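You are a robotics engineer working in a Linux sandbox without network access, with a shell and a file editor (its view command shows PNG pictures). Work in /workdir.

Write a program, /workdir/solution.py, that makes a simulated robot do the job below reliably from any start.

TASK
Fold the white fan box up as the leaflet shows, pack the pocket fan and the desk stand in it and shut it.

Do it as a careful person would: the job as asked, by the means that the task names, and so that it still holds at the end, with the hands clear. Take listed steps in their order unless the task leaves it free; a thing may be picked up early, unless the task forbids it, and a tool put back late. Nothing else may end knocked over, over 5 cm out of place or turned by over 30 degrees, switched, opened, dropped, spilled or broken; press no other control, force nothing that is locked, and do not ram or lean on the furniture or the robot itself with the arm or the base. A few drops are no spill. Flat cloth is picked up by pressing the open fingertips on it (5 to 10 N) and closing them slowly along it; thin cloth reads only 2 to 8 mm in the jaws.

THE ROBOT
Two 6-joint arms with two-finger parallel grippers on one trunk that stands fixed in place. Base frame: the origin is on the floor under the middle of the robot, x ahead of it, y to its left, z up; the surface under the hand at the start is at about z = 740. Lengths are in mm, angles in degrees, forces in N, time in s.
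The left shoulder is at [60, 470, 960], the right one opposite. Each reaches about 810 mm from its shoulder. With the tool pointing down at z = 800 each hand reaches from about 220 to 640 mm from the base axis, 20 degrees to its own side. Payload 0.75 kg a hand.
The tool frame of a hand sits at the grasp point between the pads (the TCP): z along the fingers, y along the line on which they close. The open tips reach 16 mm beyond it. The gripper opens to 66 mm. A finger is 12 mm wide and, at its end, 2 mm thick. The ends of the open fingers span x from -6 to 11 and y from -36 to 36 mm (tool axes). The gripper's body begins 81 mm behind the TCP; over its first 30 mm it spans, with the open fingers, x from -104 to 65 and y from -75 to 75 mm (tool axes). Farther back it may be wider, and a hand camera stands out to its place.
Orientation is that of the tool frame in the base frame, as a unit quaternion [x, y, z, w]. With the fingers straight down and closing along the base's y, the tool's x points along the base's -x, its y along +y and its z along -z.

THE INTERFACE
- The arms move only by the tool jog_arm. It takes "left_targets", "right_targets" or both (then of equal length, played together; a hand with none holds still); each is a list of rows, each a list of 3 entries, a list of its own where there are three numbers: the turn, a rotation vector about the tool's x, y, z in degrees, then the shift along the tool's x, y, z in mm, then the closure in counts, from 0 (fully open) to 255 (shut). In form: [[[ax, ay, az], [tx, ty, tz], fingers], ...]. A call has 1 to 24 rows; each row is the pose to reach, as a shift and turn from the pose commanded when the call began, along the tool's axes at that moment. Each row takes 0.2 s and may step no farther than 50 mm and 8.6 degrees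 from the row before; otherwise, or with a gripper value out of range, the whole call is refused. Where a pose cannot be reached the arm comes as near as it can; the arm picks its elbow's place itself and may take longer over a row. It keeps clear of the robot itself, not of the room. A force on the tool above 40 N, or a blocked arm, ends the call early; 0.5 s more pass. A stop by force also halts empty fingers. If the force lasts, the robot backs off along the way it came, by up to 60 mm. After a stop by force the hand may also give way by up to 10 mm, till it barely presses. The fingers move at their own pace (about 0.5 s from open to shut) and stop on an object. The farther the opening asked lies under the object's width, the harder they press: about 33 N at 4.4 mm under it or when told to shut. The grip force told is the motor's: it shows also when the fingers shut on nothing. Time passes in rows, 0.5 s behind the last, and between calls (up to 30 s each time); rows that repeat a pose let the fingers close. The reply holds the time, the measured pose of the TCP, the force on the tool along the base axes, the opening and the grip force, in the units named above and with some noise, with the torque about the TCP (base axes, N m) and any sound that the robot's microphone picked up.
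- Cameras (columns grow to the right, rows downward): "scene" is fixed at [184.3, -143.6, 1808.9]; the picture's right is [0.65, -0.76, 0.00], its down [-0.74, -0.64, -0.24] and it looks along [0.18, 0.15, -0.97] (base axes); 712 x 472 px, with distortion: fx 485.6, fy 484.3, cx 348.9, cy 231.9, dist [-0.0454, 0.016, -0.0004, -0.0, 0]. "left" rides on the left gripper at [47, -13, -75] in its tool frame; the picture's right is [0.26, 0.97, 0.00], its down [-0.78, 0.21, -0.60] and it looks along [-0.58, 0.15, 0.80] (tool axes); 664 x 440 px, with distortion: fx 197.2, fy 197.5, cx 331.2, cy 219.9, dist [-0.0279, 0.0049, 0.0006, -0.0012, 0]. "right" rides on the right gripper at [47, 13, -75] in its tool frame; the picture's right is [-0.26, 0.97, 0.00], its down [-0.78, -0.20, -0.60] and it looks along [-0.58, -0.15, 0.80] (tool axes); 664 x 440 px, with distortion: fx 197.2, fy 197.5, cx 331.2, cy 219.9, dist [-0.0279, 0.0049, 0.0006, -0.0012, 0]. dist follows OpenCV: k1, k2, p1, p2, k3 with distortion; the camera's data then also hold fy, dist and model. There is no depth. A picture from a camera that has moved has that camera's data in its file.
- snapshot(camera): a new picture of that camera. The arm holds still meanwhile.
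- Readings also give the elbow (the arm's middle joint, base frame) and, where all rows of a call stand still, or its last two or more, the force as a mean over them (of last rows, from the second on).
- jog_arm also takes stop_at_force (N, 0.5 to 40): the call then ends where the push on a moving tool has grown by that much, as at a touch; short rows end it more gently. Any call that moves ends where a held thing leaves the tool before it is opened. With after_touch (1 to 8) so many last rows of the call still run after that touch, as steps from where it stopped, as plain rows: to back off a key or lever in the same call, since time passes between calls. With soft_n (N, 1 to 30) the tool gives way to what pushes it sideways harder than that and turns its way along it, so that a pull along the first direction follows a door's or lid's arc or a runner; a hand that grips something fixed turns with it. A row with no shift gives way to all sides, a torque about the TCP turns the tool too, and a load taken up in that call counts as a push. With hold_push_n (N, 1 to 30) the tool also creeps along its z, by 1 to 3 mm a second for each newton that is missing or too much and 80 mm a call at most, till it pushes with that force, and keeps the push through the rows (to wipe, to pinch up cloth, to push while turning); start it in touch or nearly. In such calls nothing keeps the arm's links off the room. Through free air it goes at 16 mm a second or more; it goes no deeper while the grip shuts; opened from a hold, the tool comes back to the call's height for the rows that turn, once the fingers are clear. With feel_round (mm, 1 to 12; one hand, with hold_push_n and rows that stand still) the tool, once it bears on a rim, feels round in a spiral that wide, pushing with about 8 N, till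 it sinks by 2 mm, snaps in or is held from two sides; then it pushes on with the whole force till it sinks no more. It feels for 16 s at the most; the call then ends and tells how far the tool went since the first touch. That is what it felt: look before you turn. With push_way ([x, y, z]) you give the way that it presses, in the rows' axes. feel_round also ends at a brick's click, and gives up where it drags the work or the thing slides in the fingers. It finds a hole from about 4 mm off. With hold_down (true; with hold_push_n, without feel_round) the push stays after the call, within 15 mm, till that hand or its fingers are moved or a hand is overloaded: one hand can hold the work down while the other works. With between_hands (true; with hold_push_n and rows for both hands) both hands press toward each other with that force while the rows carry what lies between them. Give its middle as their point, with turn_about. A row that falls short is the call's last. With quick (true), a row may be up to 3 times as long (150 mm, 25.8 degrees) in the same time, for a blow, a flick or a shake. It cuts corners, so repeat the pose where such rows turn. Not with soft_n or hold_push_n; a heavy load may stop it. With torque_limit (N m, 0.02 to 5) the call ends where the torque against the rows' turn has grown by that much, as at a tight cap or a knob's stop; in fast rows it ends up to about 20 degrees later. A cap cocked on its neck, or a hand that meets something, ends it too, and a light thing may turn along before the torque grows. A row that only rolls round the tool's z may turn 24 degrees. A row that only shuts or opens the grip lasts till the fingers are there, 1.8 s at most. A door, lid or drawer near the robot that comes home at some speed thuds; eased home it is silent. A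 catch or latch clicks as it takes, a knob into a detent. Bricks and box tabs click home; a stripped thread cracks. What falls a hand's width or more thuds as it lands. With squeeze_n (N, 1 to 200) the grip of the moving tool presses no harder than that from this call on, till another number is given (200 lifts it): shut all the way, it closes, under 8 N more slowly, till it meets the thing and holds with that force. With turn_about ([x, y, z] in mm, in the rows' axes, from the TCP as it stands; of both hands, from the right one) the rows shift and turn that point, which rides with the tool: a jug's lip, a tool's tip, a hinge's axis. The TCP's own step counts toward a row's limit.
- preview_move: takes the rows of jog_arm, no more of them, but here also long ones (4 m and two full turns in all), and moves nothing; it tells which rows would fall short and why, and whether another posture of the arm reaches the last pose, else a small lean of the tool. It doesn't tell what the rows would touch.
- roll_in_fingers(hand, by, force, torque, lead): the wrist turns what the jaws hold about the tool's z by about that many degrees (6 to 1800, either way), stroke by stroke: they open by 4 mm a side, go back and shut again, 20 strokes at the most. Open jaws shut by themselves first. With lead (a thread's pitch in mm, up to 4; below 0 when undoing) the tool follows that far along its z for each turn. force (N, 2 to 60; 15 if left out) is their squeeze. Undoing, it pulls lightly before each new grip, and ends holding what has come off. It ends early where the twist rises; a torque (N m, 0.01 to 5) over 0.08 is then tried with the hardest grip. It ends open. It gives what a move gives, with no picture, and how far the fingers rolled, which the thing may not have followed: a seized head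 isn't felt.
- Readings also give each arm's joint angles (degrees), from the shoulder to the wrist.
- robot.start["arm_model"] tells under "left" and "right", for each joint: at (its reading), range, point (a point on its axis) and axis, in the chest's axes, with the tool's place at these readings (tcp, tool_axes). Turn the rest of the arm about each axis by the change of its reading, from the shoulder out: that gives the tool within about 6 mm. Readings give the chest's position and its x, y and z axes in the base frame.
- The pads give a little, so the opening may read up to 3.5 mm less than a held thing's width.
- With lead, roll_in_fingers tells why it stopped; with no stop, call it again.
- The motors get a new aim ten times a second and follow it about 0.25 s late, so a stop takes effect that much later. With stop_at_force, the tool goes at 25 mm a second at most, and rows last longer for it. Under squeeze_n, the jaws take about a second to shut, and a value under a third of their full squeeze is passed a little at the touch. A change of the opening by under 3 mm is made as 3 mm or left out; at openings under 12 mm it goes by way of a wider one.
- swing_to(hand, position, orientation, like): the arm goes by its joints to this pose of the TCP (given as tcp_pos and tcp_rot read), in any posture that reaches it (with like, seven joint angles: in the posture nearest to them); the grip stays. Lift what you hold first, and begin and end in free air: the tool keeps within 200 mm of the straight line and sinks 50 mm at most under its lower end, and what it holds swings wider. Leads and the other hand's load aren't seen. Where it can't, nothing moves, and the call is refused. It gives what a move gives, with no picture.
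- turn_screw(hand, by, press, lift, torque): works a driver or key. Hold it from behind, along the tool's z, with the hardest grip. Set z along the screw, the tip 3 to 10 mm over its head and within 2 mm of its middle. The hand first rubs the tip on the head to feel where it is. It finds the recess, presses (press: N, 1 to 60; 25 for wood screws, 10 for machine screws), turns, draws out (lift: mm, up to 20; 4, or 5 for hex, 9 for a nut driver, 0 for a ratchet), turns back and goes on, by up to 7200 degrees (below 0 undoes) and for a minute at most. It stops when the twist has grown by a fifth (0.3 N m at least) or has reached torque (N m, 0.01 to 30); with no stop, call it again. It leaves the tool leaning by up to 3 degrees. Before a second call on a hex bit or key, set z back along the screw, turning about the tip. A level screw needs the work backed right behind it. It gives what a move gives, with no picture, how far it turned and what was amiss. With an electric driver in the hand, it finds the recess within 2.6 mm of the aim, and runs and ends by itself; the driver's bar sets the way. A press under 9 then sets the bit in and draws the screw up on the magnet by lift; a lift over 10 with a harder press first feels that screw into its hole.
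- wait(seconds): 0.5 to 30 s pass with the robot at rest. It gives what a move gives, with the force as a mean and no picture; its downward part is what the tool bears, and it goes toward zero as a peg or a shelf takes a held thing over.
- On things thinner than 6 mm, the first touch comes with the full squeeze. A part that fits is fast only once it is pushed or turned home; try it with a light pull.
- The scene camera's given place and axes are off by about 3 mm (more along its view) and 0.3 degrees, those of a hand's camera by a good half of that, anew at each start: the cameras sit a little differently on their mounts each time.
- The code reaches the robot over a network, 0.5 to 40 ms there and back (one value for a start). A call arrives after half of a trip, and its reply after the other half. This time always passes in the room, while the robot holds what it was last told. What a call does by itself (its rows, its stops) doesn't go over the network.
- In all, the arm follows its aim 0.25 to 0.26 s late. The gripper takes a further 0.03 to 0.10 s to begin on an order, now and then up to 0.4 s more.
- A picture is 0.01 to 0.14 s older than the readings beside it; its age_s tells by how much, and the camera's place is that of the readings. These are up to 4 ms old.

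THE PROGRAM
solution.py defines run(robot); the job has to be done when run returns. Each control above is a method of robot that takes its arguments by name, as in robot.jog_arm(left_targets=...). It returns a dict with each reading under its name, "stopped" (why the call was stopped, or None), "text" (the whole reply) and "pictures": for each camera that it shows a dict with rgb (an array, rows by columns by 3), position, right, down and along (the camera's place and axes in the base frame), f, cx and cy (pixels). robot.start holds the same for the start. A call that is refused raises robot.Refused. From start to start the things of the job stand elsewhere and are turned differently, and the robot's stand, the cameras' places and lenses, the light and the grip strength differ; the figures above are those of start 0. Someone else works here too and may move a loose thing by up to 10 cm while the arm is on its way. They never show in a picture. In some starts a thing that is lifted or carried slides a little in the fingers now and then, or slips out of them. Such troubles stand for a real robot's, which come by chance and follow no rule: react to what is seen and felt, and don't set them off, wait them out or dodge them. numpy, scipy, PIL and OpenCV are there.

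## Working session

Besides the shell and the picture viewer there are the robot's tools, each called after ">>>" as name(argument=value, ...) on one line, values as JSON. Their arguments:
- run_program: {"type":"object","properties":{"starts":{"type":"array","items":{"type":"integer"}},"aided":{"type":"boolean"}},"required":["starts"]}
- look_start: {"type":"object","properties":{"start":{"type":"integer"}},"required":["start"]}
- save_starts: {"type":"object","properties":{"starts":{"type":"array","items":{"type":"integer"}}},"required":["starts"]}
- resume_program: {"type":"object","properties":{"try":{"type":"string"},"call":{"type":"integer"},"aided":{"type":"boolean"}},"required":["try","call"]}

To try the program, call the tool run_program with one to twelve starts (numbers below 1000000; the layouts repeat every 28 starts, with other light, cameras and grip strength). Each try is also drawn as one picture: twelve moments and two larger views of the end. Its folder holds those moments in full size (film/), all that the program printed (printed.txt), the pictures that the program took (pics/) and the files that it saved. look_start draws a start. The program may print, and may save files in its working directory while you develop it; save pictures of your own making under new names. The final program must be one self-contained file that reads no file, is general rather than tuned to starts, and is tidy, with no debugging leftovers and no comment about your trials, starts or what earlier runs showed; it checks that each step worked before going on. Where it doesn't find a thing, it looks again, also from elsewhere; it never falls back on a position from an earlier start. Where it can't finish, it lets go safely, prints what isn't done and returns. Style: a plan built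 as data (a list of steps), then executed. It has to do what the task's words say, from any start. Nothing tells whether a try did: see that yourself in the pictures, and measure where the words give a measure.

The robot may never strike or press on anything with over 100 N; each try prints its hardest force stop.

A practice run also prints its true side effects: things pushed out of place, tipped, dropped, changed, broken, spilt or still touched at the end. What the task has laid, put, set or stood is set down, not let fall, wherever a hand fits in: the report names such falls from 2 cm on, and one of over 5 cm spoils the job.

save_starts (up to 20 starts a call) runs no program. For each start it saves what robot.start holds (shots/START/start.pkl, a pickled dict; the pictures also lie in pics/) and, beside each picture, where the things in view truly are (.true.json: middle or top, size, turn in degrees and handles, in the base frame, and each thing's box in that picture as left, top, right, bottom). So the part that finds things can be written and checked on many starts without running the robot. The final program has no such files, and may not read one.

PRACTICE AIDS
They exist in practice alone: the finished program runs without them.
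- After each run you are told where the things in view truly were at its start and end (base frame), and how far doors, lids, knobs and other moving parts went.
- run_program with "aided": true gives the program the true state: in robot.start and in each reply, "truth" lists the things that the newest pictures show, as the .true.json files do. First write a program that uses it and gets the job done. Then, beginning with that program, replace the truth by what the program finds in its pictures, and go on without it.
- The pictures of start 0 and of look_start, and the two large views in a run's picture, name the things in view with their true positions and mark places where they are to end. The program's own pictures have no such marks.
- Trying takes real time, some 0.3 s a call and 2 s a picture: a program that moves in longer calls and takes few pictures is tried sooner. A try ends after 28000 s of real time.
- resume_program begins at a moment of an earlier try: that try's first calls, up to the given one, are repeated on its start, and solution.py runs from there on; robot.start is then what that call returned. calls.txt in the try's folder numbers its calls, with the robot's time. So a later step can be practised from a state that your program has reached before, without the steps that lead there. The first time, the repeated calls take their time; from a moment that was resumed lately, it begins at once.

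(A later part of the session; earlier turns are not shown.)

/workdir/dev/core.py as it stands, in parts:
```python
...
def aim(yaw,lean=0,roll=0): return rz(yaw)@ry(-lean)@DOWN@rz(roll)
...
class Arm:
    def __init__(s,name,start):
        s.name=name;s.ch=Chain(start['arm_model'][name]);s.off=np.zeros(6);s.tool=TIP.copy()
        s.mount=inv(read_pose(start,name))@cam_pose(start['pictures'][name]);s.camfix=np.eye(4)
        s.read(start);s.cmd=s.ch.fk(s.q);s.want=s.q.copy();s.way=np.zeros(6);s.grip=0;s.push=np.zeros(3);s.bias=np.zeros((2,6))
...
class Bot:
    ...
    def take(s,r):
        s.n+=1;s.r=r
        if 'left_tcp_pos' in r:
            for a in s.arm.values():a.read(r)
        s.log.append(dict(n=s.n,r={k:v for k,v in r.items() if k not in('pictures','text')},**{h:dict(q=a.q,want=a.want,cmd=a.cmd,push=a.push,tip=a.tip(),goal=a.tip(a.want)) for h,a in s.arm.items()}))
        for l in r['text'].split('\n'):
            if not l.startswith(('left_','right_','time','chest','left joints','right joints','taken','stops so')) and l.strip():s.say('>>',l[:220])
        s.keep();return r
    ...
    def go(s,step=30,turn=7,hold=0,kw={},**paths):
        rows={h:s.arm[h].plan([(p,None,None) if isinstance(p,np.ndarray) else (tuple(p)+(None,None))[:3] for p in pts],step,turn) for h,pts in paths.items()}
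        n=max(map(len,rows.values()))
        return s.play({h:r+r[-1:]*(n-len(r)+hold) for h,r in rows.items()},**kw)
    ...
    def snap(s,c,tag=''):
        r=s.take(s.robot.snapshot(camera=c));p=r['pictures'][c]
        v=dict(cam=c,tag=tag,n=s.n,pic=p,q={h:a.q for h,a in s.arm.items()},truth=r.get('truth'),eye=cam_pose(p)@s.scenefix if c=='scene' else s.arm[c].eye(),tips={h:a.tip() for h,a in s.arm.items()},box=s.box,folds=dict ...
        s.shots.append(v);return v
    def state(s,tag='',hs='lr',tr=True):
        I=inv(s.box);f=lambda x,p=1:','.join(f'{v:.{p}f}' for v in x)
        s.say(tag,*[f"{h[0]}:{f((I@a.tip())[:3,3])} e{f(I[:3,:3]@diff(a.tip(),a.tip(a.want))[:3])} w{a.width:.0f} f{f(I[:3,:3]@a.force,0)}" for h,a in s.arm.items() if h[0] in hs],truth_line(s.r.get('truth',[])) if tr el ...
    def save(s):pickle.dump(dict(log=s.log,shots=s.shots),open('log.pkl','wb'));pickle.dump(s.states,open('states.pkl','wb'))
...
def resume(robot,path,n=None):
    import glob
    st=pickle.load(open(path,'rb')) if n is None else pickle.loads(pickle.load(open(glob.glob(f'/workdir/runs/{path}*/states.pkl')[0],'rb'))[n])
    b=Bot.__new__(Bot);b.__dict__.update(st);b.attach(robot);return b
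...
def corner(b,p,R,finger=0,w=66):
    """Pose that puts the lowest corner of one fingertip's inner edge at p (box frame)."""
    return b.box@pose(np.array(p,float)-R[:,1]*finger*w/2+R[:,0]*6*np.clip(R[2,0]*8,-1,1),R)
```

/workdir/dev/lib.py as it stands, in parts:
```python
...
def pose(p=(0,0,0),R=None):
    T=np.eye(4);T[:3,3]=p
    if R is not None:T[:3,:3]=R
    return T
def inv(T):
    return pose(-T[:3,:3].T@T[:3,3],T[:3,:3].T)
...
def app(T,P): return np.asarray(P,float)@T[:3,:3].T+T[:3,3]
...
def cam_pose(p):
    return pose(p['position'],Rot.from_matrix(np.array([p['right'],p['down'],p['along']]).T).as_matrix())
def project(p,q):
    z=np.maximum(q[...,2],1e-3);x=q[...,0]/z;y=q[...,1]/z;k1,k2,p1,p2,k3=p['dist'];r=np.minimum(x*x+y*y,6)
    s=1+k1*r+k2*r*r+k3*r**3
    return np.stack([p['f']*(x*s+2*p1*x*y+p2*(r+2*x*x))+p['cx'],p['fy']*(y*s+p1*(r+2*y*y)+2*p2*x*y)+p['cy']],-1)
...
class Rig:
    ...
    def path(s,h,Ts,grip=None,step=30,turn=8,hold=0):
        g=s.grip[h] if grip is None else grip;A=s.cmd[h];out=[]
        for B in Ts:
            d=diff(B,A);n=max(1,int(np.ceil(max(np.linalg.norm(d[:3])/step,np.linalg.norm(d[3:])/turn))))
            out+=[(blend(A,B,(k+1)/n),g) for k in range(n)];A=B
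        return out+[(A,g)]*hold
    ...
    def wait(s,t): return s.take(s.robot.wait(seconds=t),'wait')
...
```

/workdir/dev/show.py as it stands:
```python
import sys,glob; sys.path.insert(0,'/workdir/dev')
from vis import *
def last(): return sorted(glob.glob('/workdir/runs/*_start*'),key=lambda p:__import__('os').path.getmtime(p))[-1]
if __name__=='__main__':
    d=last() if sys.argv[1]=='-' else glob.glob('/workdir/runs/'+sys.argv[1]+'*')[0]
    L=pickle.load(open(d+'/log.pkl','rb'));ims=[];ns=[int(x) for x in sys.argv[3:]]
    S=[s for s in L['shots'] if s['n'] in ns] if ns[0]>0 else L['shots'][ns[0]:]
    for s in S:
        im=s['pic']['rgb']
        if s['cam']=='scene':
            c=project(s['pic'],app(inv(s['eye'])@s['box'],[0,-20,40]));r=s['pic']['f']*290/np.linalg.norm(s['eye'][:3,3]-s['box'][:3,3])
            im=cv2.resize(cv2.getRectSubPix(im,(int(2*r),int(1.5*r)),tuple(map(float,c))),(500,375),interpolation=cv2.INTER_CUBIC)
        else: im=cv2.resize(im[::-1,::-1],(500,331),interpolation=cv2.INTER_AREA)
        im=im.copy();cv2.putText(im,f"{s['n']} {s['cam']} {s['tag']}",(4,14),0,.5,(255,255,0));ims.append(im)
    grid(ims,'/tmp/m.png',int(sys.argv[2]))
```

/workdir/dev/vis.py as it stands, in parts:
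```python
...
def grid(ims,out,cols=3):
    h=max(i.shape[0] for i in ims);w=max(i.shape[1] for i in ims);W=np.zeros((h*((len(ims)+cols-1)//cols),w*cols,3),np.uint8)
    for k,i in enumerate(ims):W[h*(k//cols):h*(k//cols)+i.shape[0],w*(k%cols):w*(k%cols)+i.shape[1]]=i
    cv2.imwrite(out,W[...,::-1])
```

>>> resume_program(try="007_start21", call=29, aided=true)

```text
start 21: the program ran to its end; ended at 165 s after 40 calls; force stops 0; side effects: fan box lid is still touched; fan box flap is still touched; picture: runs/015_start21/film.png
truly, at the start (base frame, mm): white fan box middle [393.0, 94.0, 741.0], turned -178.0 degrees; pocket fan middle [329.0, 394.0, 751.0], turned 43.0 degrees; white fan box inside top [393.0, 93.0, 743.0], turned -178.0 degrees; desk stand middle [471.0, -259.0, 748.0], turned -125.0 degrees; white fan box inner wall middle [388.0, 244.0, 741.0], turned to -0.0 degrees (shut 90.0, open 0.0); white fan box wall top middle [389.0, 215.0, 741.0], turned to -0.0 degrees (shut 90.0, open 0.0); white fan box front wall middle [390.0, 185.0, 741.0], turned to -0.0 degrees (shut 90.0, open 0.0); white fan box left front ear middle [543.0, 189.0, 741.0], turned to -0.0 degrees (shut 90.0, open 0.0); white fan box right back ear middle [243.0, -1.0, 741.0], turned to 0.0 degrees (shut 90.0, open 0.0); white fan box right lid wing middle [258.0, -90.0, 741.0], turned to 0.0 degrees (shut 90.0, open 0.0); white fan box back wall middle [396.0, 4.0, 741.0], turned to -0.0 degrees (shut 90.0, open 0.0); white fan box right side middle [240.0, 89.0, 741.0], turned to 0.0 degrees (shut 90.0, open 0.0); white fan box lid middle [399.0, -82.0, 741.0], turned to -0.0 degrees (shut 90.0, open 0.0); white fan box left side middle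 [546.0, 99.0, 741.0], turned to 0.0 degrees (shut 90.0, open 0.0); white fan box lid flap middle [402.0, -163.0, 741.0], turned to -0.0 degrees (shut 90.0, open 0.0); white fan box right front ear middle [237.0, 179.0, 741.0], turned to -0.0 degrees (shut 90.0, open 0.0)
truly, at the end (base frame, mm): white fan box middle [396.0, 95.0, 742.0], turned -178.0 degrees; pocket fan middle [329.0, 394.0, 751.0], turned 43.0 degrees; white fan box inside top [396.0, 93.0, 743.0], turned -178.0 degrees; desk stand middle [471.0, -259.0, 748.0], turned -125.0 degrees; white fan box lid middle [401.0, -82.0, 741.0], turned to 0.0 degrees (shut 90.0, open 0.0); white fan box lid flap middle [404.0, -145.0, 763.0], turned to 78.8 degrees (shut 90.0, open 0.0); white fan box back wall middle [399.0, 4.0, 741.0], turned to -0.0 degrees (shut 90.0, open 0.0); white fan box right lid wing middle [260.0, -89.0, 742.0], turned to 0.1 degrees (shut 90.0, open 0.0); white fan box right back ear middle [246.0, 0.0, 742.0], turned to -0.0 degrees (shut 90.0, open 0.0); white fan box right side middle [242.0, 90.0, 742.0], turned to 0.0 degrees (shut 90.0, open 0.0); white fan box left lid wing middle [543.0, -80.0, 742.0], turned to 0.1 degrees (shut 90.0, open 0.0); white fan box left back ear middle [551.0, 10.0, 742.0], turned to -0.0 degrees (shut 90.0, open 0.0); white fan box front wall middle [393.0, 185.0, 742.0], turned to 0.0 degrees (shut 90.0, open 0.0); white fan box right front ear middle [240.0, 180.0, 742.0], turned to 0.0 degrees (shut 90.0, open 0.0); white fan box left side middle [549.0, 100.0, 742.0], turned to 0.0 degrees (shut 90.0, open 0.0); white fan box wall top middle [392.0, 215.0, 742.0], turned to -0.0 degrees (shut 90.0, open 0.0)
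truly, parts that move: white fan box inner wall turns from 90 (shut) to 0 (open) degrees: -0 at the start, -0 to -0 on the way, -0 at the end; white fan box wall top turns from 90 (shut) to 0 (open) degrees: -0 at the start, -0 to -0 on the way, -0 at the end; white fan box front wall turns from 90 (shut) to 0 (open) degrees: -0 at the start, -0 to -0 on the way, 0 at the end; white fan box left front ear turns from 90 (shut) to 0 (open) degrees: -0 at the start, -0 to -0 on the way, -0 at the end; white fan box right back ear turns from 90 (shut) to 0 (open) degrees: 0 at the start, 0 to 0 on the way, -0 at the end; white fan box right lid wing turns from 90 (shut) to 0 (open) degrees: 0 at the start, 0 to 0.1 on the way, 0.1 at the end; white fan box back wall turns from 90 (shut) to 0 (open) degrees: -0 at the start, -0 to -0 on the way, -0 at the end; white fan box right side turns from 90 (shut) to 0 (open) degrees: 0 at the start, 0 to 0 on the way, 0 at the end
```

```bash
/workdir/dev/o 3 -6
```

```text
runs/015_start21
34 hover r:-70.1,-254.7,11.3 e-0.1,0.3,0.7 w66 f2,2,4 
35 down r:-70.2,-255.6,0.5 e-0.2,-0.6,-0.8 w66 f4,5,26 
36 shut r:-70.5,-255.7,0.5 e-0.5,-0.7,-0.8 w58 f0,-1,25 | 393,90,742 y2
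37 -10 r:-70.7,-254.9,6.9 e-0.7,-0.3,-0.9 w57 f-4,-5,21 | 393,90,742 y2 flap=16
37 56.6 9.1 [1.04, -0.13, 0.01] [51.3 35.9 97.9 -7.4 55.4 53.9]
38 -25 r:-70.5,-251.4,14.1 e-0.5,0.9,-0.8 w55 f-4,-3,20 | 393,90,742 y2 flap=36
38 54.7 9.3 [0.82, 0.01, -0.02] [ 55.7  43.4  84.8 -14.6  74.   60.4]
39 -38 r:-70.4,-250.4,18.1 e-0.4,-1.5,-2.4 w49 f-4,-7,20 | 393,90,742 y2 flap=49
39 48.6 6.0 [0.53, 0.03, 0.06] [ 58.4  52.3  71.6 -19.2  91.   62.1]
41 >> stopped in row 2 (right hand): the held thing left the tool; the commanded pose is now the measured one
41 unload r:-70.7,-250.5,18.1 e0.0,0.0,0.0 w46 f-0,-1,-0 | 394,93,742 y2 flap=21
42 open r:-69.4,-254.0,23.6 e0.6,-1.7,-0.7 w66 f8,11,-5 | 395,97,742 y2 flap=21
43 up r:-69.6,-255.7,69.7 e0.4,-0.7,-0.3 w66 f6,6,-3 | 395,97,742 y2 flap=21
44 later | 395,97,742 y2 flap=21
48 hold l:-61.8,-151.8,8.5 e-1.8,-1.9,2.5 w66 f-2,7,22 
49 under r:-56.6,-248.1,13.7 e3.4,-8.0,-3.3 w66 f-7,-9,9 | 396,95,742 y2 flap=21
50 60 r:-62.1,-231.3,37.5 e-2.1,-7.3,-7.5 w66 f-0,-1,-12 | 396,95,742 y2 flap=48
51 back r:-61.7,-240.8,17.2 e-1.7,-0.8,-2.8 w66 f1,1,3 | 396,95,742 y2 flap=23
52 75 r:-60.7,-225.2,41.3 e-0.7,-9.5,-7.5 w66 f-7,-9,2 | 396,95,742 y2 flap=58
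53 back r:-61.2,-240.0,20.7 e-1.2,-0.6,-2.3 w66 f2,1,4 | 396,95,742 y2 flap=27
54 90 r:-58.4,-218.2,43.4 e1.6,-11.5,-6.9 w66 f-7,-11,3 | 396,95,742 y2 flap=68
56 back r:-62.6,-238.5,23.5 e-2.6,0.1,-2.5 w66 f1,1,3 | 396,95,742 y2 flap=33
57 105 r:-57.4,-208.2,44.0 e2.6,-10.6,-5.6 w66 f-6,-11,5 | 396,95,742 y2 flap=86
58 back r:-62.3,-235.1,32.2 e-2.3,-0.3,-2.1 w66 f1,0,4 | 396,95,742 y2 flap=42
59 120 r:-58.2,-195.9,42.6 e1.8,-6.9,-3.8 w66 f-5,-9,6 | 396,95,742 y2 flap=110
60 back r:-61.1,-230.0,38.1 e-1.1,-1.2,-3.1 w66 f3,1,3 | 396,95,742 y2 flap=55
61 135 r:-58.5,-186.8,38.3 e1.5,-5.3,-2.7 w66 f-5,-8,7 | 396,95,742 y2 flap=130
63 back r:-61.7,-220.8,45.6 e-1.7,0.6,-0.8 w66 f6,5,-4 | 396,95,742 y2 flap=66
64 150 r:-58.5,-180.5,32.2 e1.5,-4.8,-1.8 w66 f-4,-7,6 | 396,95,742 y2 flap=146
65 back r:-61.1,-213.2,47.6 e-1.1,-0.5,-2.0 w66 f6,5,-4 | 396,95,742 y2 flap=79
66 later | 396,95,742 y2 flap=79
68 later | 396,95,742 y2 flap=79
```

```bash
cd /workdir; cat > solution.py <<'E'
import sys; sys.path.insert(0,'/workdir/dev')
from core import *
def run(robot):
    b=resume(robot,'015',49)
    try: exp(b)
    finally: b.save()
def exp(b):
    b.box=b.box@pose([3,1,0])
    R2=rx(25)@aim(0,0,0);fi=np.sign(R2[1,1])
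    K=lambda v,z:corner(b,[-60,v,z],R2,-fi)
    def arc(a,r=35,t=-1.4):
        c,s=np.cos(np.radians(a)),np.sin(np.radians(a))
        return K(-235.2-r*c+t*s,1.4+r*s+t*c)
    for top,hold in((90,0),(90,10),(105,0),(120,0),(120,20),(120,0),(140,0),(140,20),(160,0),(175,0),(175,10)):
        b.go(right=[arc(a) for a in np.arange(30,top+1,5)],step=10);b.state(top,'r')
        if hold:b.take(b.robot.wait(seconds=hold));b.state('held %d'%hold,'r')
        b.go(right=[arc(a) for a in np.arange(top,59,-15)]+[K(-285,20)],step=15);b.state('back','')
    b.take(b.robot.wait(seconds=10));b.state('later','');b.snap('right');b.take(b.robot.wait(seconds=30));b.state('later','');b.snap('scene')
E
```

```text
(no output)
```

>>> resume_program(try="015_start21", call=49, aided=true)

```text
start 21: the program ran to its end; ended at 267 s after 33 calls; force stops 0; side effects: fan box lid is still touched; picture: runs/016_start21/film.png
truly, at the start (base frame, mm): white fan box middle [393.0, 94.0, 741.0], turned -178.0 degrees; pocket fan middle [329.0, 394.0, 751.0], turned 43.0 degrees; white fan box inside top [393.0, 93.0, 743.0], turned -178.0 degrees; desk stand middle [471.0, -259.0, 748.0], turned -125.0 degrees; white fan box inner wall middle [388.0, 244.0, 741.0], turned to -0.0 degrees (shut 90.0, open 0.0); white fan box wall top middle [389.0, 215.0, 741.0], turned to -0.0 degrees (shut 90.0, open 0.0); white fan box front wall middle [390.0, 185.0, 741.0], turned to -0.0 degrees (shut 90.0, open 0.0); white fan box left front ear middle [543.0, 189.0, 741.0], turned to -0.0 degrees (shut 90.0, open 0.0); white fan box right back ear middle [243.0, -1.0, 741.0], turned to 0.0 degrees (shut 90.0, open 0.0); white fan box right lid wing middle [258.0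, -90.0, 741.0], turned to 0.0 degrees (shut 90.0, open 0.0); white fan box back wall middle [396.0, 4.0, 741.0], turned to -0.0 degrees (shut 90.0, open 0.0); white fan box right side middle [240.0, 89.0, 741.0], turned to 0.0 degrees (shut 90.0, open 0.0); white fan box lid middle [399.0, -82.0, 741.0], turned to -0.0 degrees (shut 90.0, open 0.0); white fan box left side middle [546.0, 99.0, 741.0], turned to 0.0 degrees (shut 90.0, open 0.0); white fan box lid flap middle [402.0, -163.0, 741.0], turned to -0.0 degrees (shut 90.0, open 0.0); white fan box right front ear middle [237.0, 179.0, 741.0], turned to -0.0 degrees (shut 90.0, open 0.0)
truly, at the end (base frame, mm): white fan box middle [396.0, 95.0, 742.0], turned -178.0 degrees; pocket fan middle [329.0, 394.0, 751.0], turned 43.0 degrees; white fan box inside top [396.0, 93.0, 743.0], turned -178.0 degrees; desk stand middle [471.0, -259.0, 748.0], turned -125.0 degrees; white fan box lid flap middle [404.0, -135.0, 763.0], turned to 103.5 degrees (shut 90.0, open 0.0); white fan box lid middle [402.0, -82.0, 741.0], turned to 0.0 degrees (shut 90.0, open 0.0); white fan box back wall middle [399.0, 4.0, 741.0], turned to -0.0 degrees (shut 90.0, open 0.0); white fan box right lid wing middle [260.0, -89.0, 742.0], turned to 0.2 degrees (shut 90.0, open 0.0); white fan box right back ear middle [246.0, -1.0, 742.0], turned to -0.0 degrees (shut 90.0, open 0.0); white fan box right side middle [243.0, 89.0, 742.0], turned to 0.0 degrees (shut 90.0, open 0.0); white fan box left lid wing middle [543.0, -80.0, 742.0], turned to 0.1 degrees (shut 90.0, open 0.0); white fan box left back ear middle [552.0, 10.0, 742.0], turned to -0.0 degrees (shut 90.0, open 0.0); white fan box front wall middle [393.0, 185.0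, 742.0], turned to 0.0 degrees (shut 90.0, open 0.0); white fan box right front ear middle [240.0, 179.0, 742.0], turned to 0.0 degrees (shut 90.0, open 0.0); white fan box left side middle [549.0, 100.0, 742.0], turned to 0.0 degrees (shut 90.0, open 0.0); white fan box wall top middle [392.0, 215.0, 742.0], turned to -0.0 degrees (shut 90.0, open 0.0)
truly, parts that move: white fan box inner wall turns from 90 (shut) to 0 (open) degrees: -0 at the start, -0 to -0 on the way, -0 at the end; white fan box wall top turns from 90 (shut) to 0 (open) degrees: -0 at the start, -0 to -0 on the way, -0 at the end; white fan box front wall turns from 90 (shut) to 0 (open) degrees: -0 at the start, -0 to -0 on the way, 0 at the end; white fan box left front ear turns from 90 (shut) to 0 (open) degrees: -0 at the start, -0 to -0 on the way, -0 at the end; white fan box right back ear turns from 90 (shut) to 0 (open) degrees: 0 at the start, 0 to 0 on the way, -0 at the end; white fan box right lid wing turns from 90 (shut) to 0 (open) degrees: 0 at the start, 0 to 0.2 on the way, 0.2 at the end; white fan box back wall turns from 90 (shut) to 0 (open) degrees: -0 at the start, -0 to -0 on the way, -0 at the end; white fan box right side turns from 90 (shut) to 0 (open) degrees: 0 at the start, 0 to 0 on the way, 0 at the end
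```

```bash
/workdir/dev/o
```

```text
runs/016_start21
50 90 r:-59.7,-217.9,42.8 e0.3,-11.2,-7.5 w66 f-8,-12,3 | 396,95,742 y2 flap=70
51 back | 396,95,742 y2 flap=33
52 90 r:-57.3,-218.3,43.7 e2.7,-11.6,-6.7 w66 f-7,-11,3 | 396,95,742 y2 flap=70
53 held 10 r:-57.5,-216.0,44.2 e2.6,-9.3,-6.2 w66 f-5,-8,2 | 396,95,742 y2 flap=74
54 back | 396,95,742 y2 flap=42
55 105 r:-58.1,-207.3,44.2 e1.9,-9.7,-5.3 w66 f-8,-9,4 | 396,95,742 y2 flap=90
56 back | 396,95,742 y2 flap=46
57 120 r:-57.7,-195.4,42.4 e2.3,-6.4,-4.0 w66 f-7,-9,5 | 396,95,742 y2 flap=112
58 back | 396,95,742 y2 flap=56
59 120 r:-58.4,-195.2,43.1 e1.7,-6.2,-3.3 w66 f-6,-8,4 | 396,95,742 y2 flap=112
60 held 20 r:-58.3,-193.3,42.5 e1.8,-4.3,-3.9 w66 f-4,-5,4 | 396,95,742 y2 flap=117
61 back | 396,95,742 y2 flap=69
62 120 r:-58.6,-194.3,42.6 e1.4,-5.3,-3.7 w66 f-5,-7,5 | 396,95,742 y2 flap=115
63 back | 396,95,742 y2 flap=69
64 140 r:-58.6,-184.6,36.9 e1.4,-5.2,-2.0 w66 f-6,-7,5 | 396,95,742 y2 flap=136
65 back | 396,95,742 y2 flap=74
66 140 r:-59.1,-183.8,36.2 e0.9,-4.4,-2.7 w66 f-7,-7,5 | 396,95,742 y2 flap=138
67 held 20 r:-58.8,-182.7,35.0 e1.2,-3.3,-3.9 w66 f-2,-5,4 | 396,95,742 y2 flap=141
68 back | 396,95,742 y2 flap=84
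70 160 r:-59.4,-177.1,26.0 e0.6,-4.2,-2.6 w66 f-6,-6,7 | 396,95,742 y2 flap=161
71 back | 396,95,742 y2 flap=89
73 175 r:-59.2,-175.2,20.3 e0.8,-4.6,0.5 w66 f-9,-11,15 | 396,95,742 y2 flap=172
74 back | 396,95,742 y2 flap=95
76 175 r:-58.1,-175.2,20.2 e1.9,-4.7,0.4 w66 f-7,-12,14 | 396,95,742 y2 flap=172
77 held 10 r:-57.7,-175.1,20.2 e2.3,-4.6,0.4 w66 f-8,-13,16 | 396,95,742 y2 flap=172
78 back | 396,95,742 y2 flap=104
79 later | 396,95,742 y2 flap=104
81 later | 396,95,742 y2 flap=104
```

```bash
cd /workdir
ulimit -v 2500000; python3 - <<'E'
import json,glob
for s in range(28):
    T={}
    for f in glob.glob(f'shots/{s}/pics/*.true.json'):
        d=json.load(open(f))
        for t in (d if isinstance(d,list) else d.get('things',d)): T[t['name']]=t
    g=lambda n:(' %4d %4d %4d'%(*T[n]['centre'][:2],T[n]['yaw']) if n in T else '    -    -    -')
    b=T['white fan box']
    print('%2d'%s,'box %d %4d %3d'%(*b['centre'][:2],(b['yaw']+360)%360-180),'| fan',g('pocket fan'),'| stand',g('desk stand'),'| leaf',g('leaflet'),T.get('leaflet',{}).get('size'),[n for n in T if not n.startswith(('white','pocket','desk','leaf','goal'))])
E
```

```text
 0 box 358   27 -25 | fan   408  374  -42 | stand   502 -345 -103 | leaf     -    -    - None []
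 1 box 415  -42  -2 | fan   498  366  101 | stand   467 -378    8 | leaf     -    -    - None []
 2 box 375  -26  13 | fan   323  261 -120 | stand   457 -394   88 | leaf     -    -    - None []
 3 box 313   -4  -7 | fan   412  351  -97 | stand   410 -344 -180 | leaf   662  -98  -91 [420.0, 193.0, 265.0] []
 4 box 406   70  -8 | fan   342  328  158 | stand   384 -337   35 | leaf     -    -    - None []
 5 box 393   70  -8 | fan   554  352  129 | stand   405 -326  -73 | leaf     -    -    - None []
 6 box 390   84   4 | fan   424  479   21 | stand   328 -264   -4 | leaf     -    -    - None []
 7 box 398   30 -25 | fan   339  436   62 | stand   518 -313  -59 | leaf     -    -    - None []
 8 box 402  -68   8 | fan   485  255 -135 | stand   445 -427 -100 | leaf     -    -    - None []
 9 box 360  101  -8 | fan   337  494  -70 | stand   287 -284    5 | leaf     -    -    - None []
10 box 415  102 -11 | fan   430  436  -28 | stand   379 -247   49 | leaf     -    -    - None []
11 box 346   77  21 | fan   369  431  -66 | stand   326 -314  -51 | leaf     -    -    - None []
12 box 364  -69  14 | fan   417  321 -161 | stand   325 -441  179 | leaf     -    -    - None []
13 box 311   88   2 | fan   387  384  178 | stand   432 -239   55 | leaf   673    9  -89 [420.0, 193.0, 265.0] []
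14 box 364  -93  -9 | fan   349  266  -75 | stand   295 -491 -172 | leaf     -    -    - None []
15 box 397  -40  -4 | fan   479  234 -149 | stand   344 -408   71 | leaf     -    -    - None []
16 box 391 -114   9 | fan   446  211   -7 | stand   584 -444    8 | leaf     -    -    - None []
17 box 320   18  14 | fan   363  432    5 | stand   279 -333   45 | leaf     -    -    - None []
18 box 392   46 -23 | fan   364  386   12 | stand   379 -304  -30 | leaf     -    -    - None []
19 box 420  -34 -14 | fan   429  339 -102 | stand   354 -409  -20 | leaf     -    -    - None []
20 box 460   93  -2 | fan   526  389  -54 | stand   445 -369  -51 | leaf     -    -    - None []
21 box 393   94   2 | fan   329  394   43 | stand   471 -259 -125 | leaf     -    -    - None []
22 box 445   54 -13 | fan   448  418   18 | stand   614 -264  168 | leaf     -    -    - None []
23 box 365   71 -19 | fan   458  481   44 | stand   254 -334 -101 | leaf     -    -    - None []
24 box 372  142  -2 | fan   439  398   20 | stand   363 -226 -158 | leaf     -    -    - None []
25 box 361   31  29 | fan   391  262 -177 | stand   436 -385 -117 | leaf     -    -    - None []
26 box 351  115  -8 | fan   359  373   18 | stand   255 -240  155 | leaf     -    -    - None []
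27 box 391  -27  19 | fan   373  242   13 | stand   337 -467  166 | leaf     -    -    - None []
```

```bash
cd /workdir; ulimit -v 2500000; export OMP_NUM_THREADS=1; cat > dev/maps.py <<'E'
import sys; sys.path.insert(0,'/workdir/dev')
from vis import *
ims=[]
for s in range(28):
    p=pickle.load(open(f'shots/{s}/start.pkl','rb'))['pictures']['scene']
    k=4.;x=np.arange(900,60,-k);y=np.arange(600,-600,-k);Y,X=np.meshgrid(y,x)
    px=project(p,app(inv(cam_pose(p)),np.stack([X,Y,740+0*X],-1))).astype(np.float32)
    im=cv2.remap(p['rgb'],px[...,0],px[...,1],cv2.INTER_LINEAR)
    for g in(200,400,600,800):im[int((900-g)/k),::3]=(255,0,0)
    for g in(-400,-200,0,200,400):im[::3,int((600-g)/k)]=(255,0,0)
    cv2.putText(im,str(s),(3,14),0,.5,(255,255,0),2);ims.append(im)
grid(ims,'/tmp/m.png',5)
E
timeout 100 python3 dev/maps.py
```

```text
(no output)
```

View /tmp/m.png

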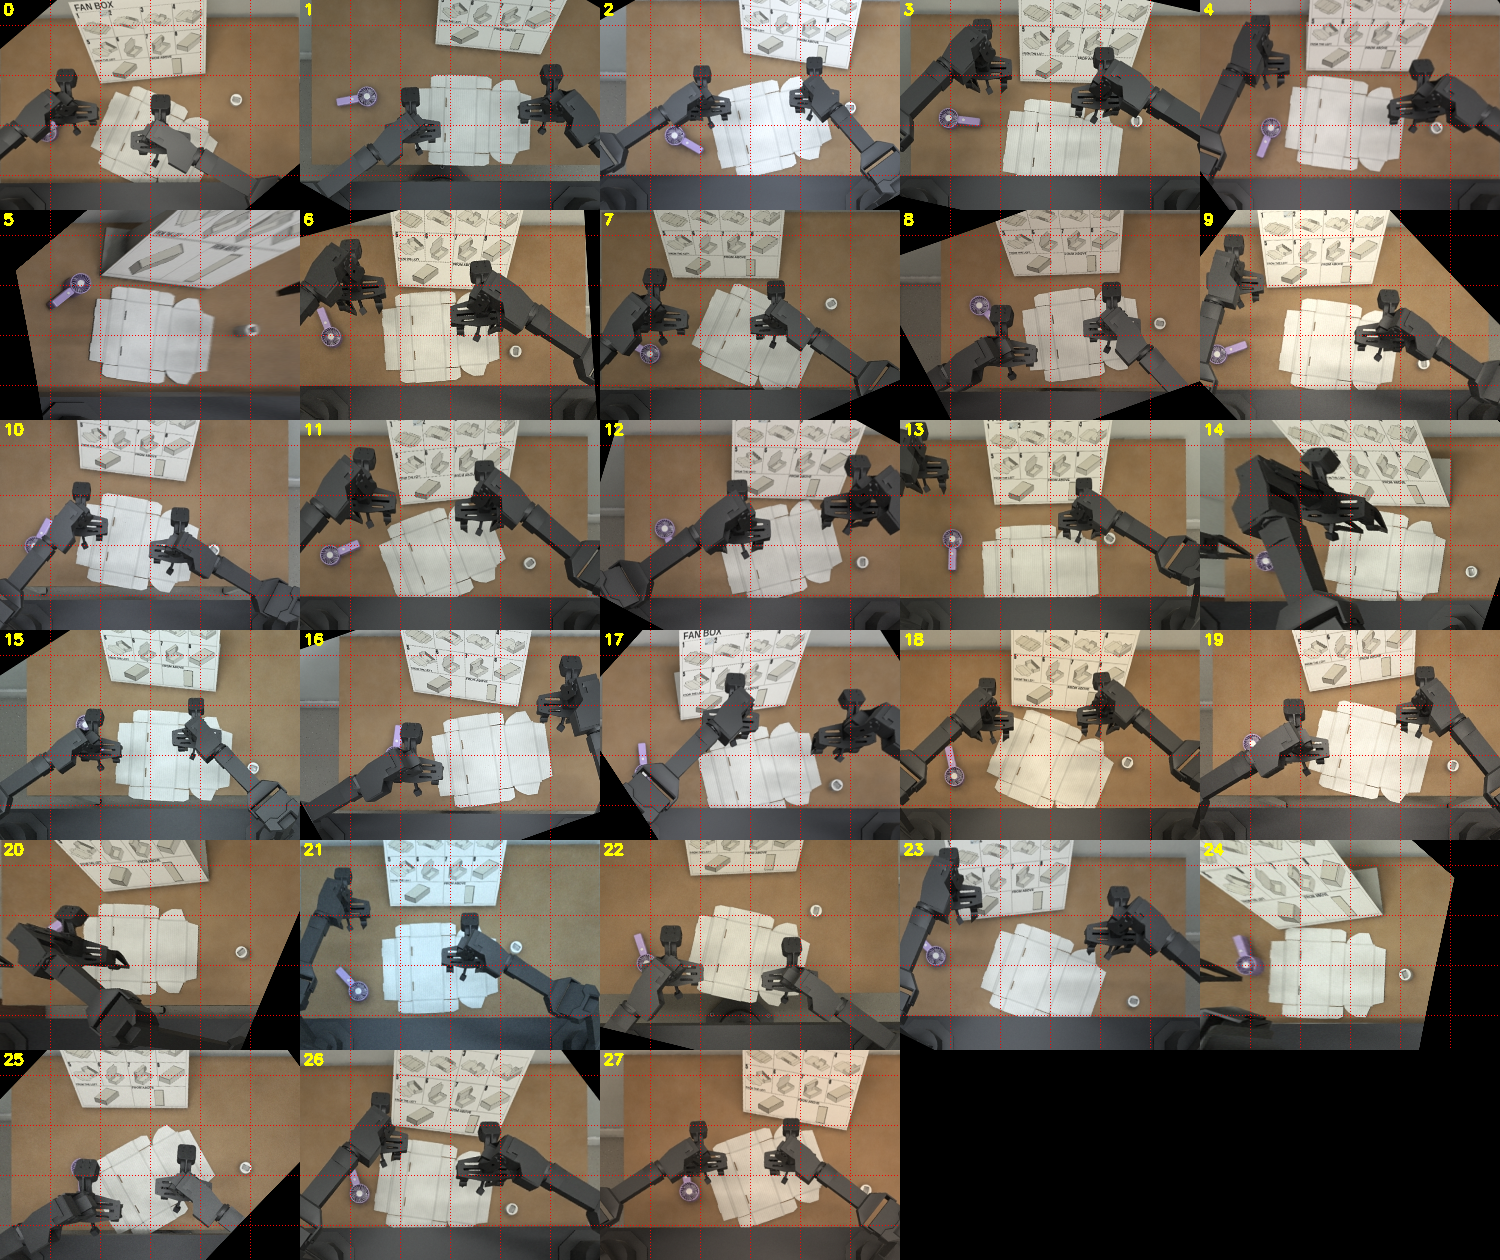

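```bash
cd /workdir; ulimit -v 2500000; python3 - <<'E'
import cv2,numpy as np,pickle
ims=[]
for s in (1,22,20,14,33,38):
    p=pickle.load(open(f'shots/{s}/start.pkl','rb'))['pictures']['scene']
    im=(255*(p['rgb']/255.)**.6).astype(np.uint8)[...,::-1].copy();im=cv2.resize(im,(600,398));cv2.putText(im,f"{s} {np.round(p['position'])}",(3,14),0,.5,(0,255,255));ims.append(im)
cv2.imwrite('/tmp/m.png',np.vstack([np.hstack(ims[i:i+2]) for i in range(0,6,2)]))
E
```

```text
(no output)
```

View /tmp/m.png

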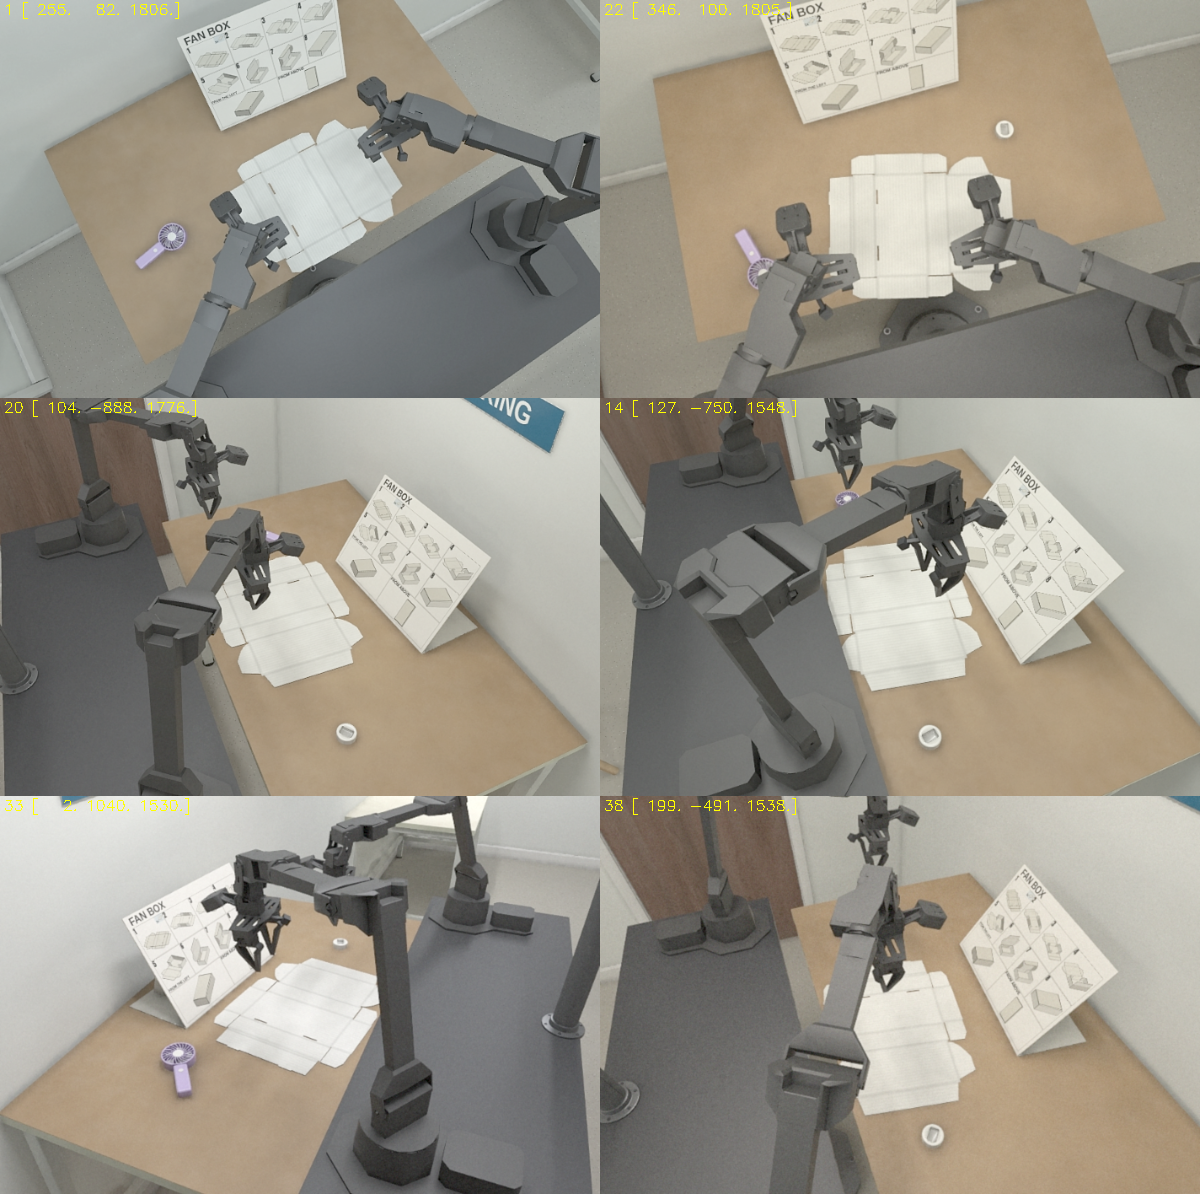

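```bash
cd /workdir; cat > solution.py <<'E'
import sys; sys.path.insert(0,'/workdir/dev')
from core import *
def run(robot):
    b=resume(robot,'/workdir/runs/007_start21/state29.pkl')
    try: exp(b)
    finally: b.save()
def exp(b):
    b.go(left=[pose([380,200,850],aim(-100,10)),pose([380,150,850],aim(-160,25)),pose([380,150,752],aim(-160,25))],step=20);b.snap('left')
    b.go(left=[pose([300,50,752],aim(-140,35))],step=20);b.snap('left')
    b.go(left=[pose([420,0,752],aim(-130,40))],step=20);b.snap('left')
E
```

```text
(no output)
```

>>> resume_program(try="007_start21", call=29)

```text
start 21: the program ran to its end; ended at 48 s after 7 calls; force stops 0; side effects: none; picture: runs/017_start21/film.png
truly, at the start (base frame, mm): white fan box middle [393.0, 94.0, 741.0], turned -178.0 degrees; pocket fan middle [329.0, 394.0, 751.0], turned 43.0 degrees; white fan box inside top [393.0, 93.0, 743.0], turned -178.0 degrees; desk stand middle [471.0, -259.0, 748.0], turned -125.0 degrees; white fan box inner wall middle [388.0, 244.0, 741.0], turned to -0.0 degrees (shut 90.0, open 0.0); white fan box wall top middle [389.0, 215.0, 741.0], turned to -0.0 degrees (shut 90.0, open 0.0); white fan box front wall middle [390.0, 185.0, 741.0], turned to -0.0 degrees (shut 90.0, open 0.0); white fan box left front ear middle [543.0, 189.0, 741.0], turned to -0.0 degrees (shut 90.0, open 0.0); white fan box right back ear middle [243.0, -1.0, 741.0], turned to 0.0 degrees (shut 90.0, open 0.0); white fan box right lid wing middle [258.0, -90.0, 741.0], turned to 0.0 degrees (shut 90.0, open 0.0); white fan box back wall middle [396.0, 4.0, 741.0], turned to -0.0 degrees (shut 90.0, open 0.0); white fan box right side middle [240.0, 89.0,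 741.0], turned to 0.0 degrees (shut 90.0, open 0.0); white fan box lid middle [399.0, -82.0, 741.0], turned to -0.0 degrees (shut 90.0, open 0.0); white fan box left side middle [546.0, 99.0, 741.0], turned to 0.0 degrees (shut 90.0, open 0.0); white fan box lid flap middle [402.0, -163.0, 741.0], turned to -0.0 degrees (shut 90.0, open 0.0); white fan box right front ear middle [237.0, 179.0, 741.0], turned to -0.0 degrees (shut 90.0, open 0.0)
truly, at the end (base frame, mm): white fan box middle [393.0, 94.0, 741.0], turned -178.0 degrees; pocket fan middle [329.0, 394.0, 751.0], turned 43.0 degrees; white fan box inside top [393.0, 93.0, 743.0], turned -178.0 degrees; desk stand middle [471.0, -259.0, 748.0], turned -125.0 degrees; white fan box back wall middle [396.0, 4.0, 741.0], turned to -0.0 degrees (shut 90.0, open 0.0); white fan box lid middle [399.0, -82.0, 741.0], turned to -0.0 degrees (shut 90.0, open 0.0); white fan box left back ear middle [549.0, 9.0, 741.0], turned to 0.0 degrees (shut 90.0, open 0.0); white fan box left lid wing middle [541.0, -80.0, 741.0], turned to 0.0 degrees (shut 90.0, open 0.0); white fan box left side middle [546.0, 99.0, 741.0], turned to 0.0 degrees (shut 90.0, open 0.0); white fan box lid flap middle [402.0, -163.0, 741.0], turned to -0.0 degrees (shut 90.0, open 0.0); white fan box front wall middle [390.0, 185.0, 741.0], turned to -0.0 degrees (shut 90.0, open 0.0); white fan box right back ear middle [243.0, -1.0, 741.0], turned to 0.0 degrees (shut 90.0, open 0.0); white fan box right lid wing middle [258.0, -90.0, 741.0], turned to 0.0 degrees (shut 90.0, open 0.0); white fan box right side middle [240.0, 89.0, 741.0], turned to 0.0 degrees (shut 90.0, open 0.0); white fan box wall top middle [389.0, 215.0, 741.0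], turned to -0.0 degrees (shut 90.0, open 0.0); white fan box left front ear middle [543.0, 189.0, 741.0], turned to -0.0 degrees (shut 90.0, open 0.0)
truly, parts that move: white fan box inner wall turns from 90 (shut) to 0 (open) degrees: -0 at the start, -0 to -0 on the way, -0 at the end; white fan box wall top turns from 90 (shut) to 0 (open) degrees: -0 at the start, -0 to -0 on the way, -0 at the end; white fan box front wall turns from 90 (shut) to 0 (open) degrees: -0 at the start, -0 to -0 on the way, -0 at the end; white fan box left front ear turns from 90 (shut) to 0 (open) degrees: -0 at the start, -0 to -0 on the way, -0 at the end; white fan box right back ear turns from 90 (shut) to 0 (open) degrees: 0 at the start, 0 to 0 on the way, 0 at the end; white fan box right lid wing turns from 90 (shut) to 0 (open) degrees: 0 at the start, 0 to 0 on the way, 0 at the end; white fan box back wall turns from 90 (shut) to 0 (open) degrees: -0 at the start, -0 to -0 on the way, -0 at the end; white fan box right side turns from 90 (shut) to 0 (open) degrees: 0 at the start, 0 to 0 on the way, 0 at the end
```

```bash
cd /workdir; dev/o; ulimit -v 2500000; python3 - <<'E'
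import sys; sys.path.insert(0,'/workdir/dev')
from show import *
L=pickle.load(open(last()+'/log.pkl','rb'));ims=[]
for s in L['shots']:
    p=s['pic'];im=cv2.resize((255*(p['rgb']/255.)**.5).astype(np.uint8),None,fx=1.1,fy=1.1)
    def line(a,b,c):
        for q in project(p,app(inv(s['eye']),np.linspace(a,b,60)))*1.1:cv2.circle(im,(int(q[0]),int(q[1])),1,c,-1)
    line([180,-500,833],[180,200,833],(255,0,0));line([180,-500,790],[180,200,790],(0,255,0));line([180,-500,740],[180,200,740],(0,0,255))
    line([0,0,600],[0,0,800],(255,255,0))
    ims.append(im[::-1,::-1]);print(s['eye'][:3,3])
grid(ims,'/tmp/m.png',2)
E
```

```text
runs/017_start21
[454.8 190.1 813.7]
[364.5 120.1 800. ]
[471.4  83.  791.6]
```

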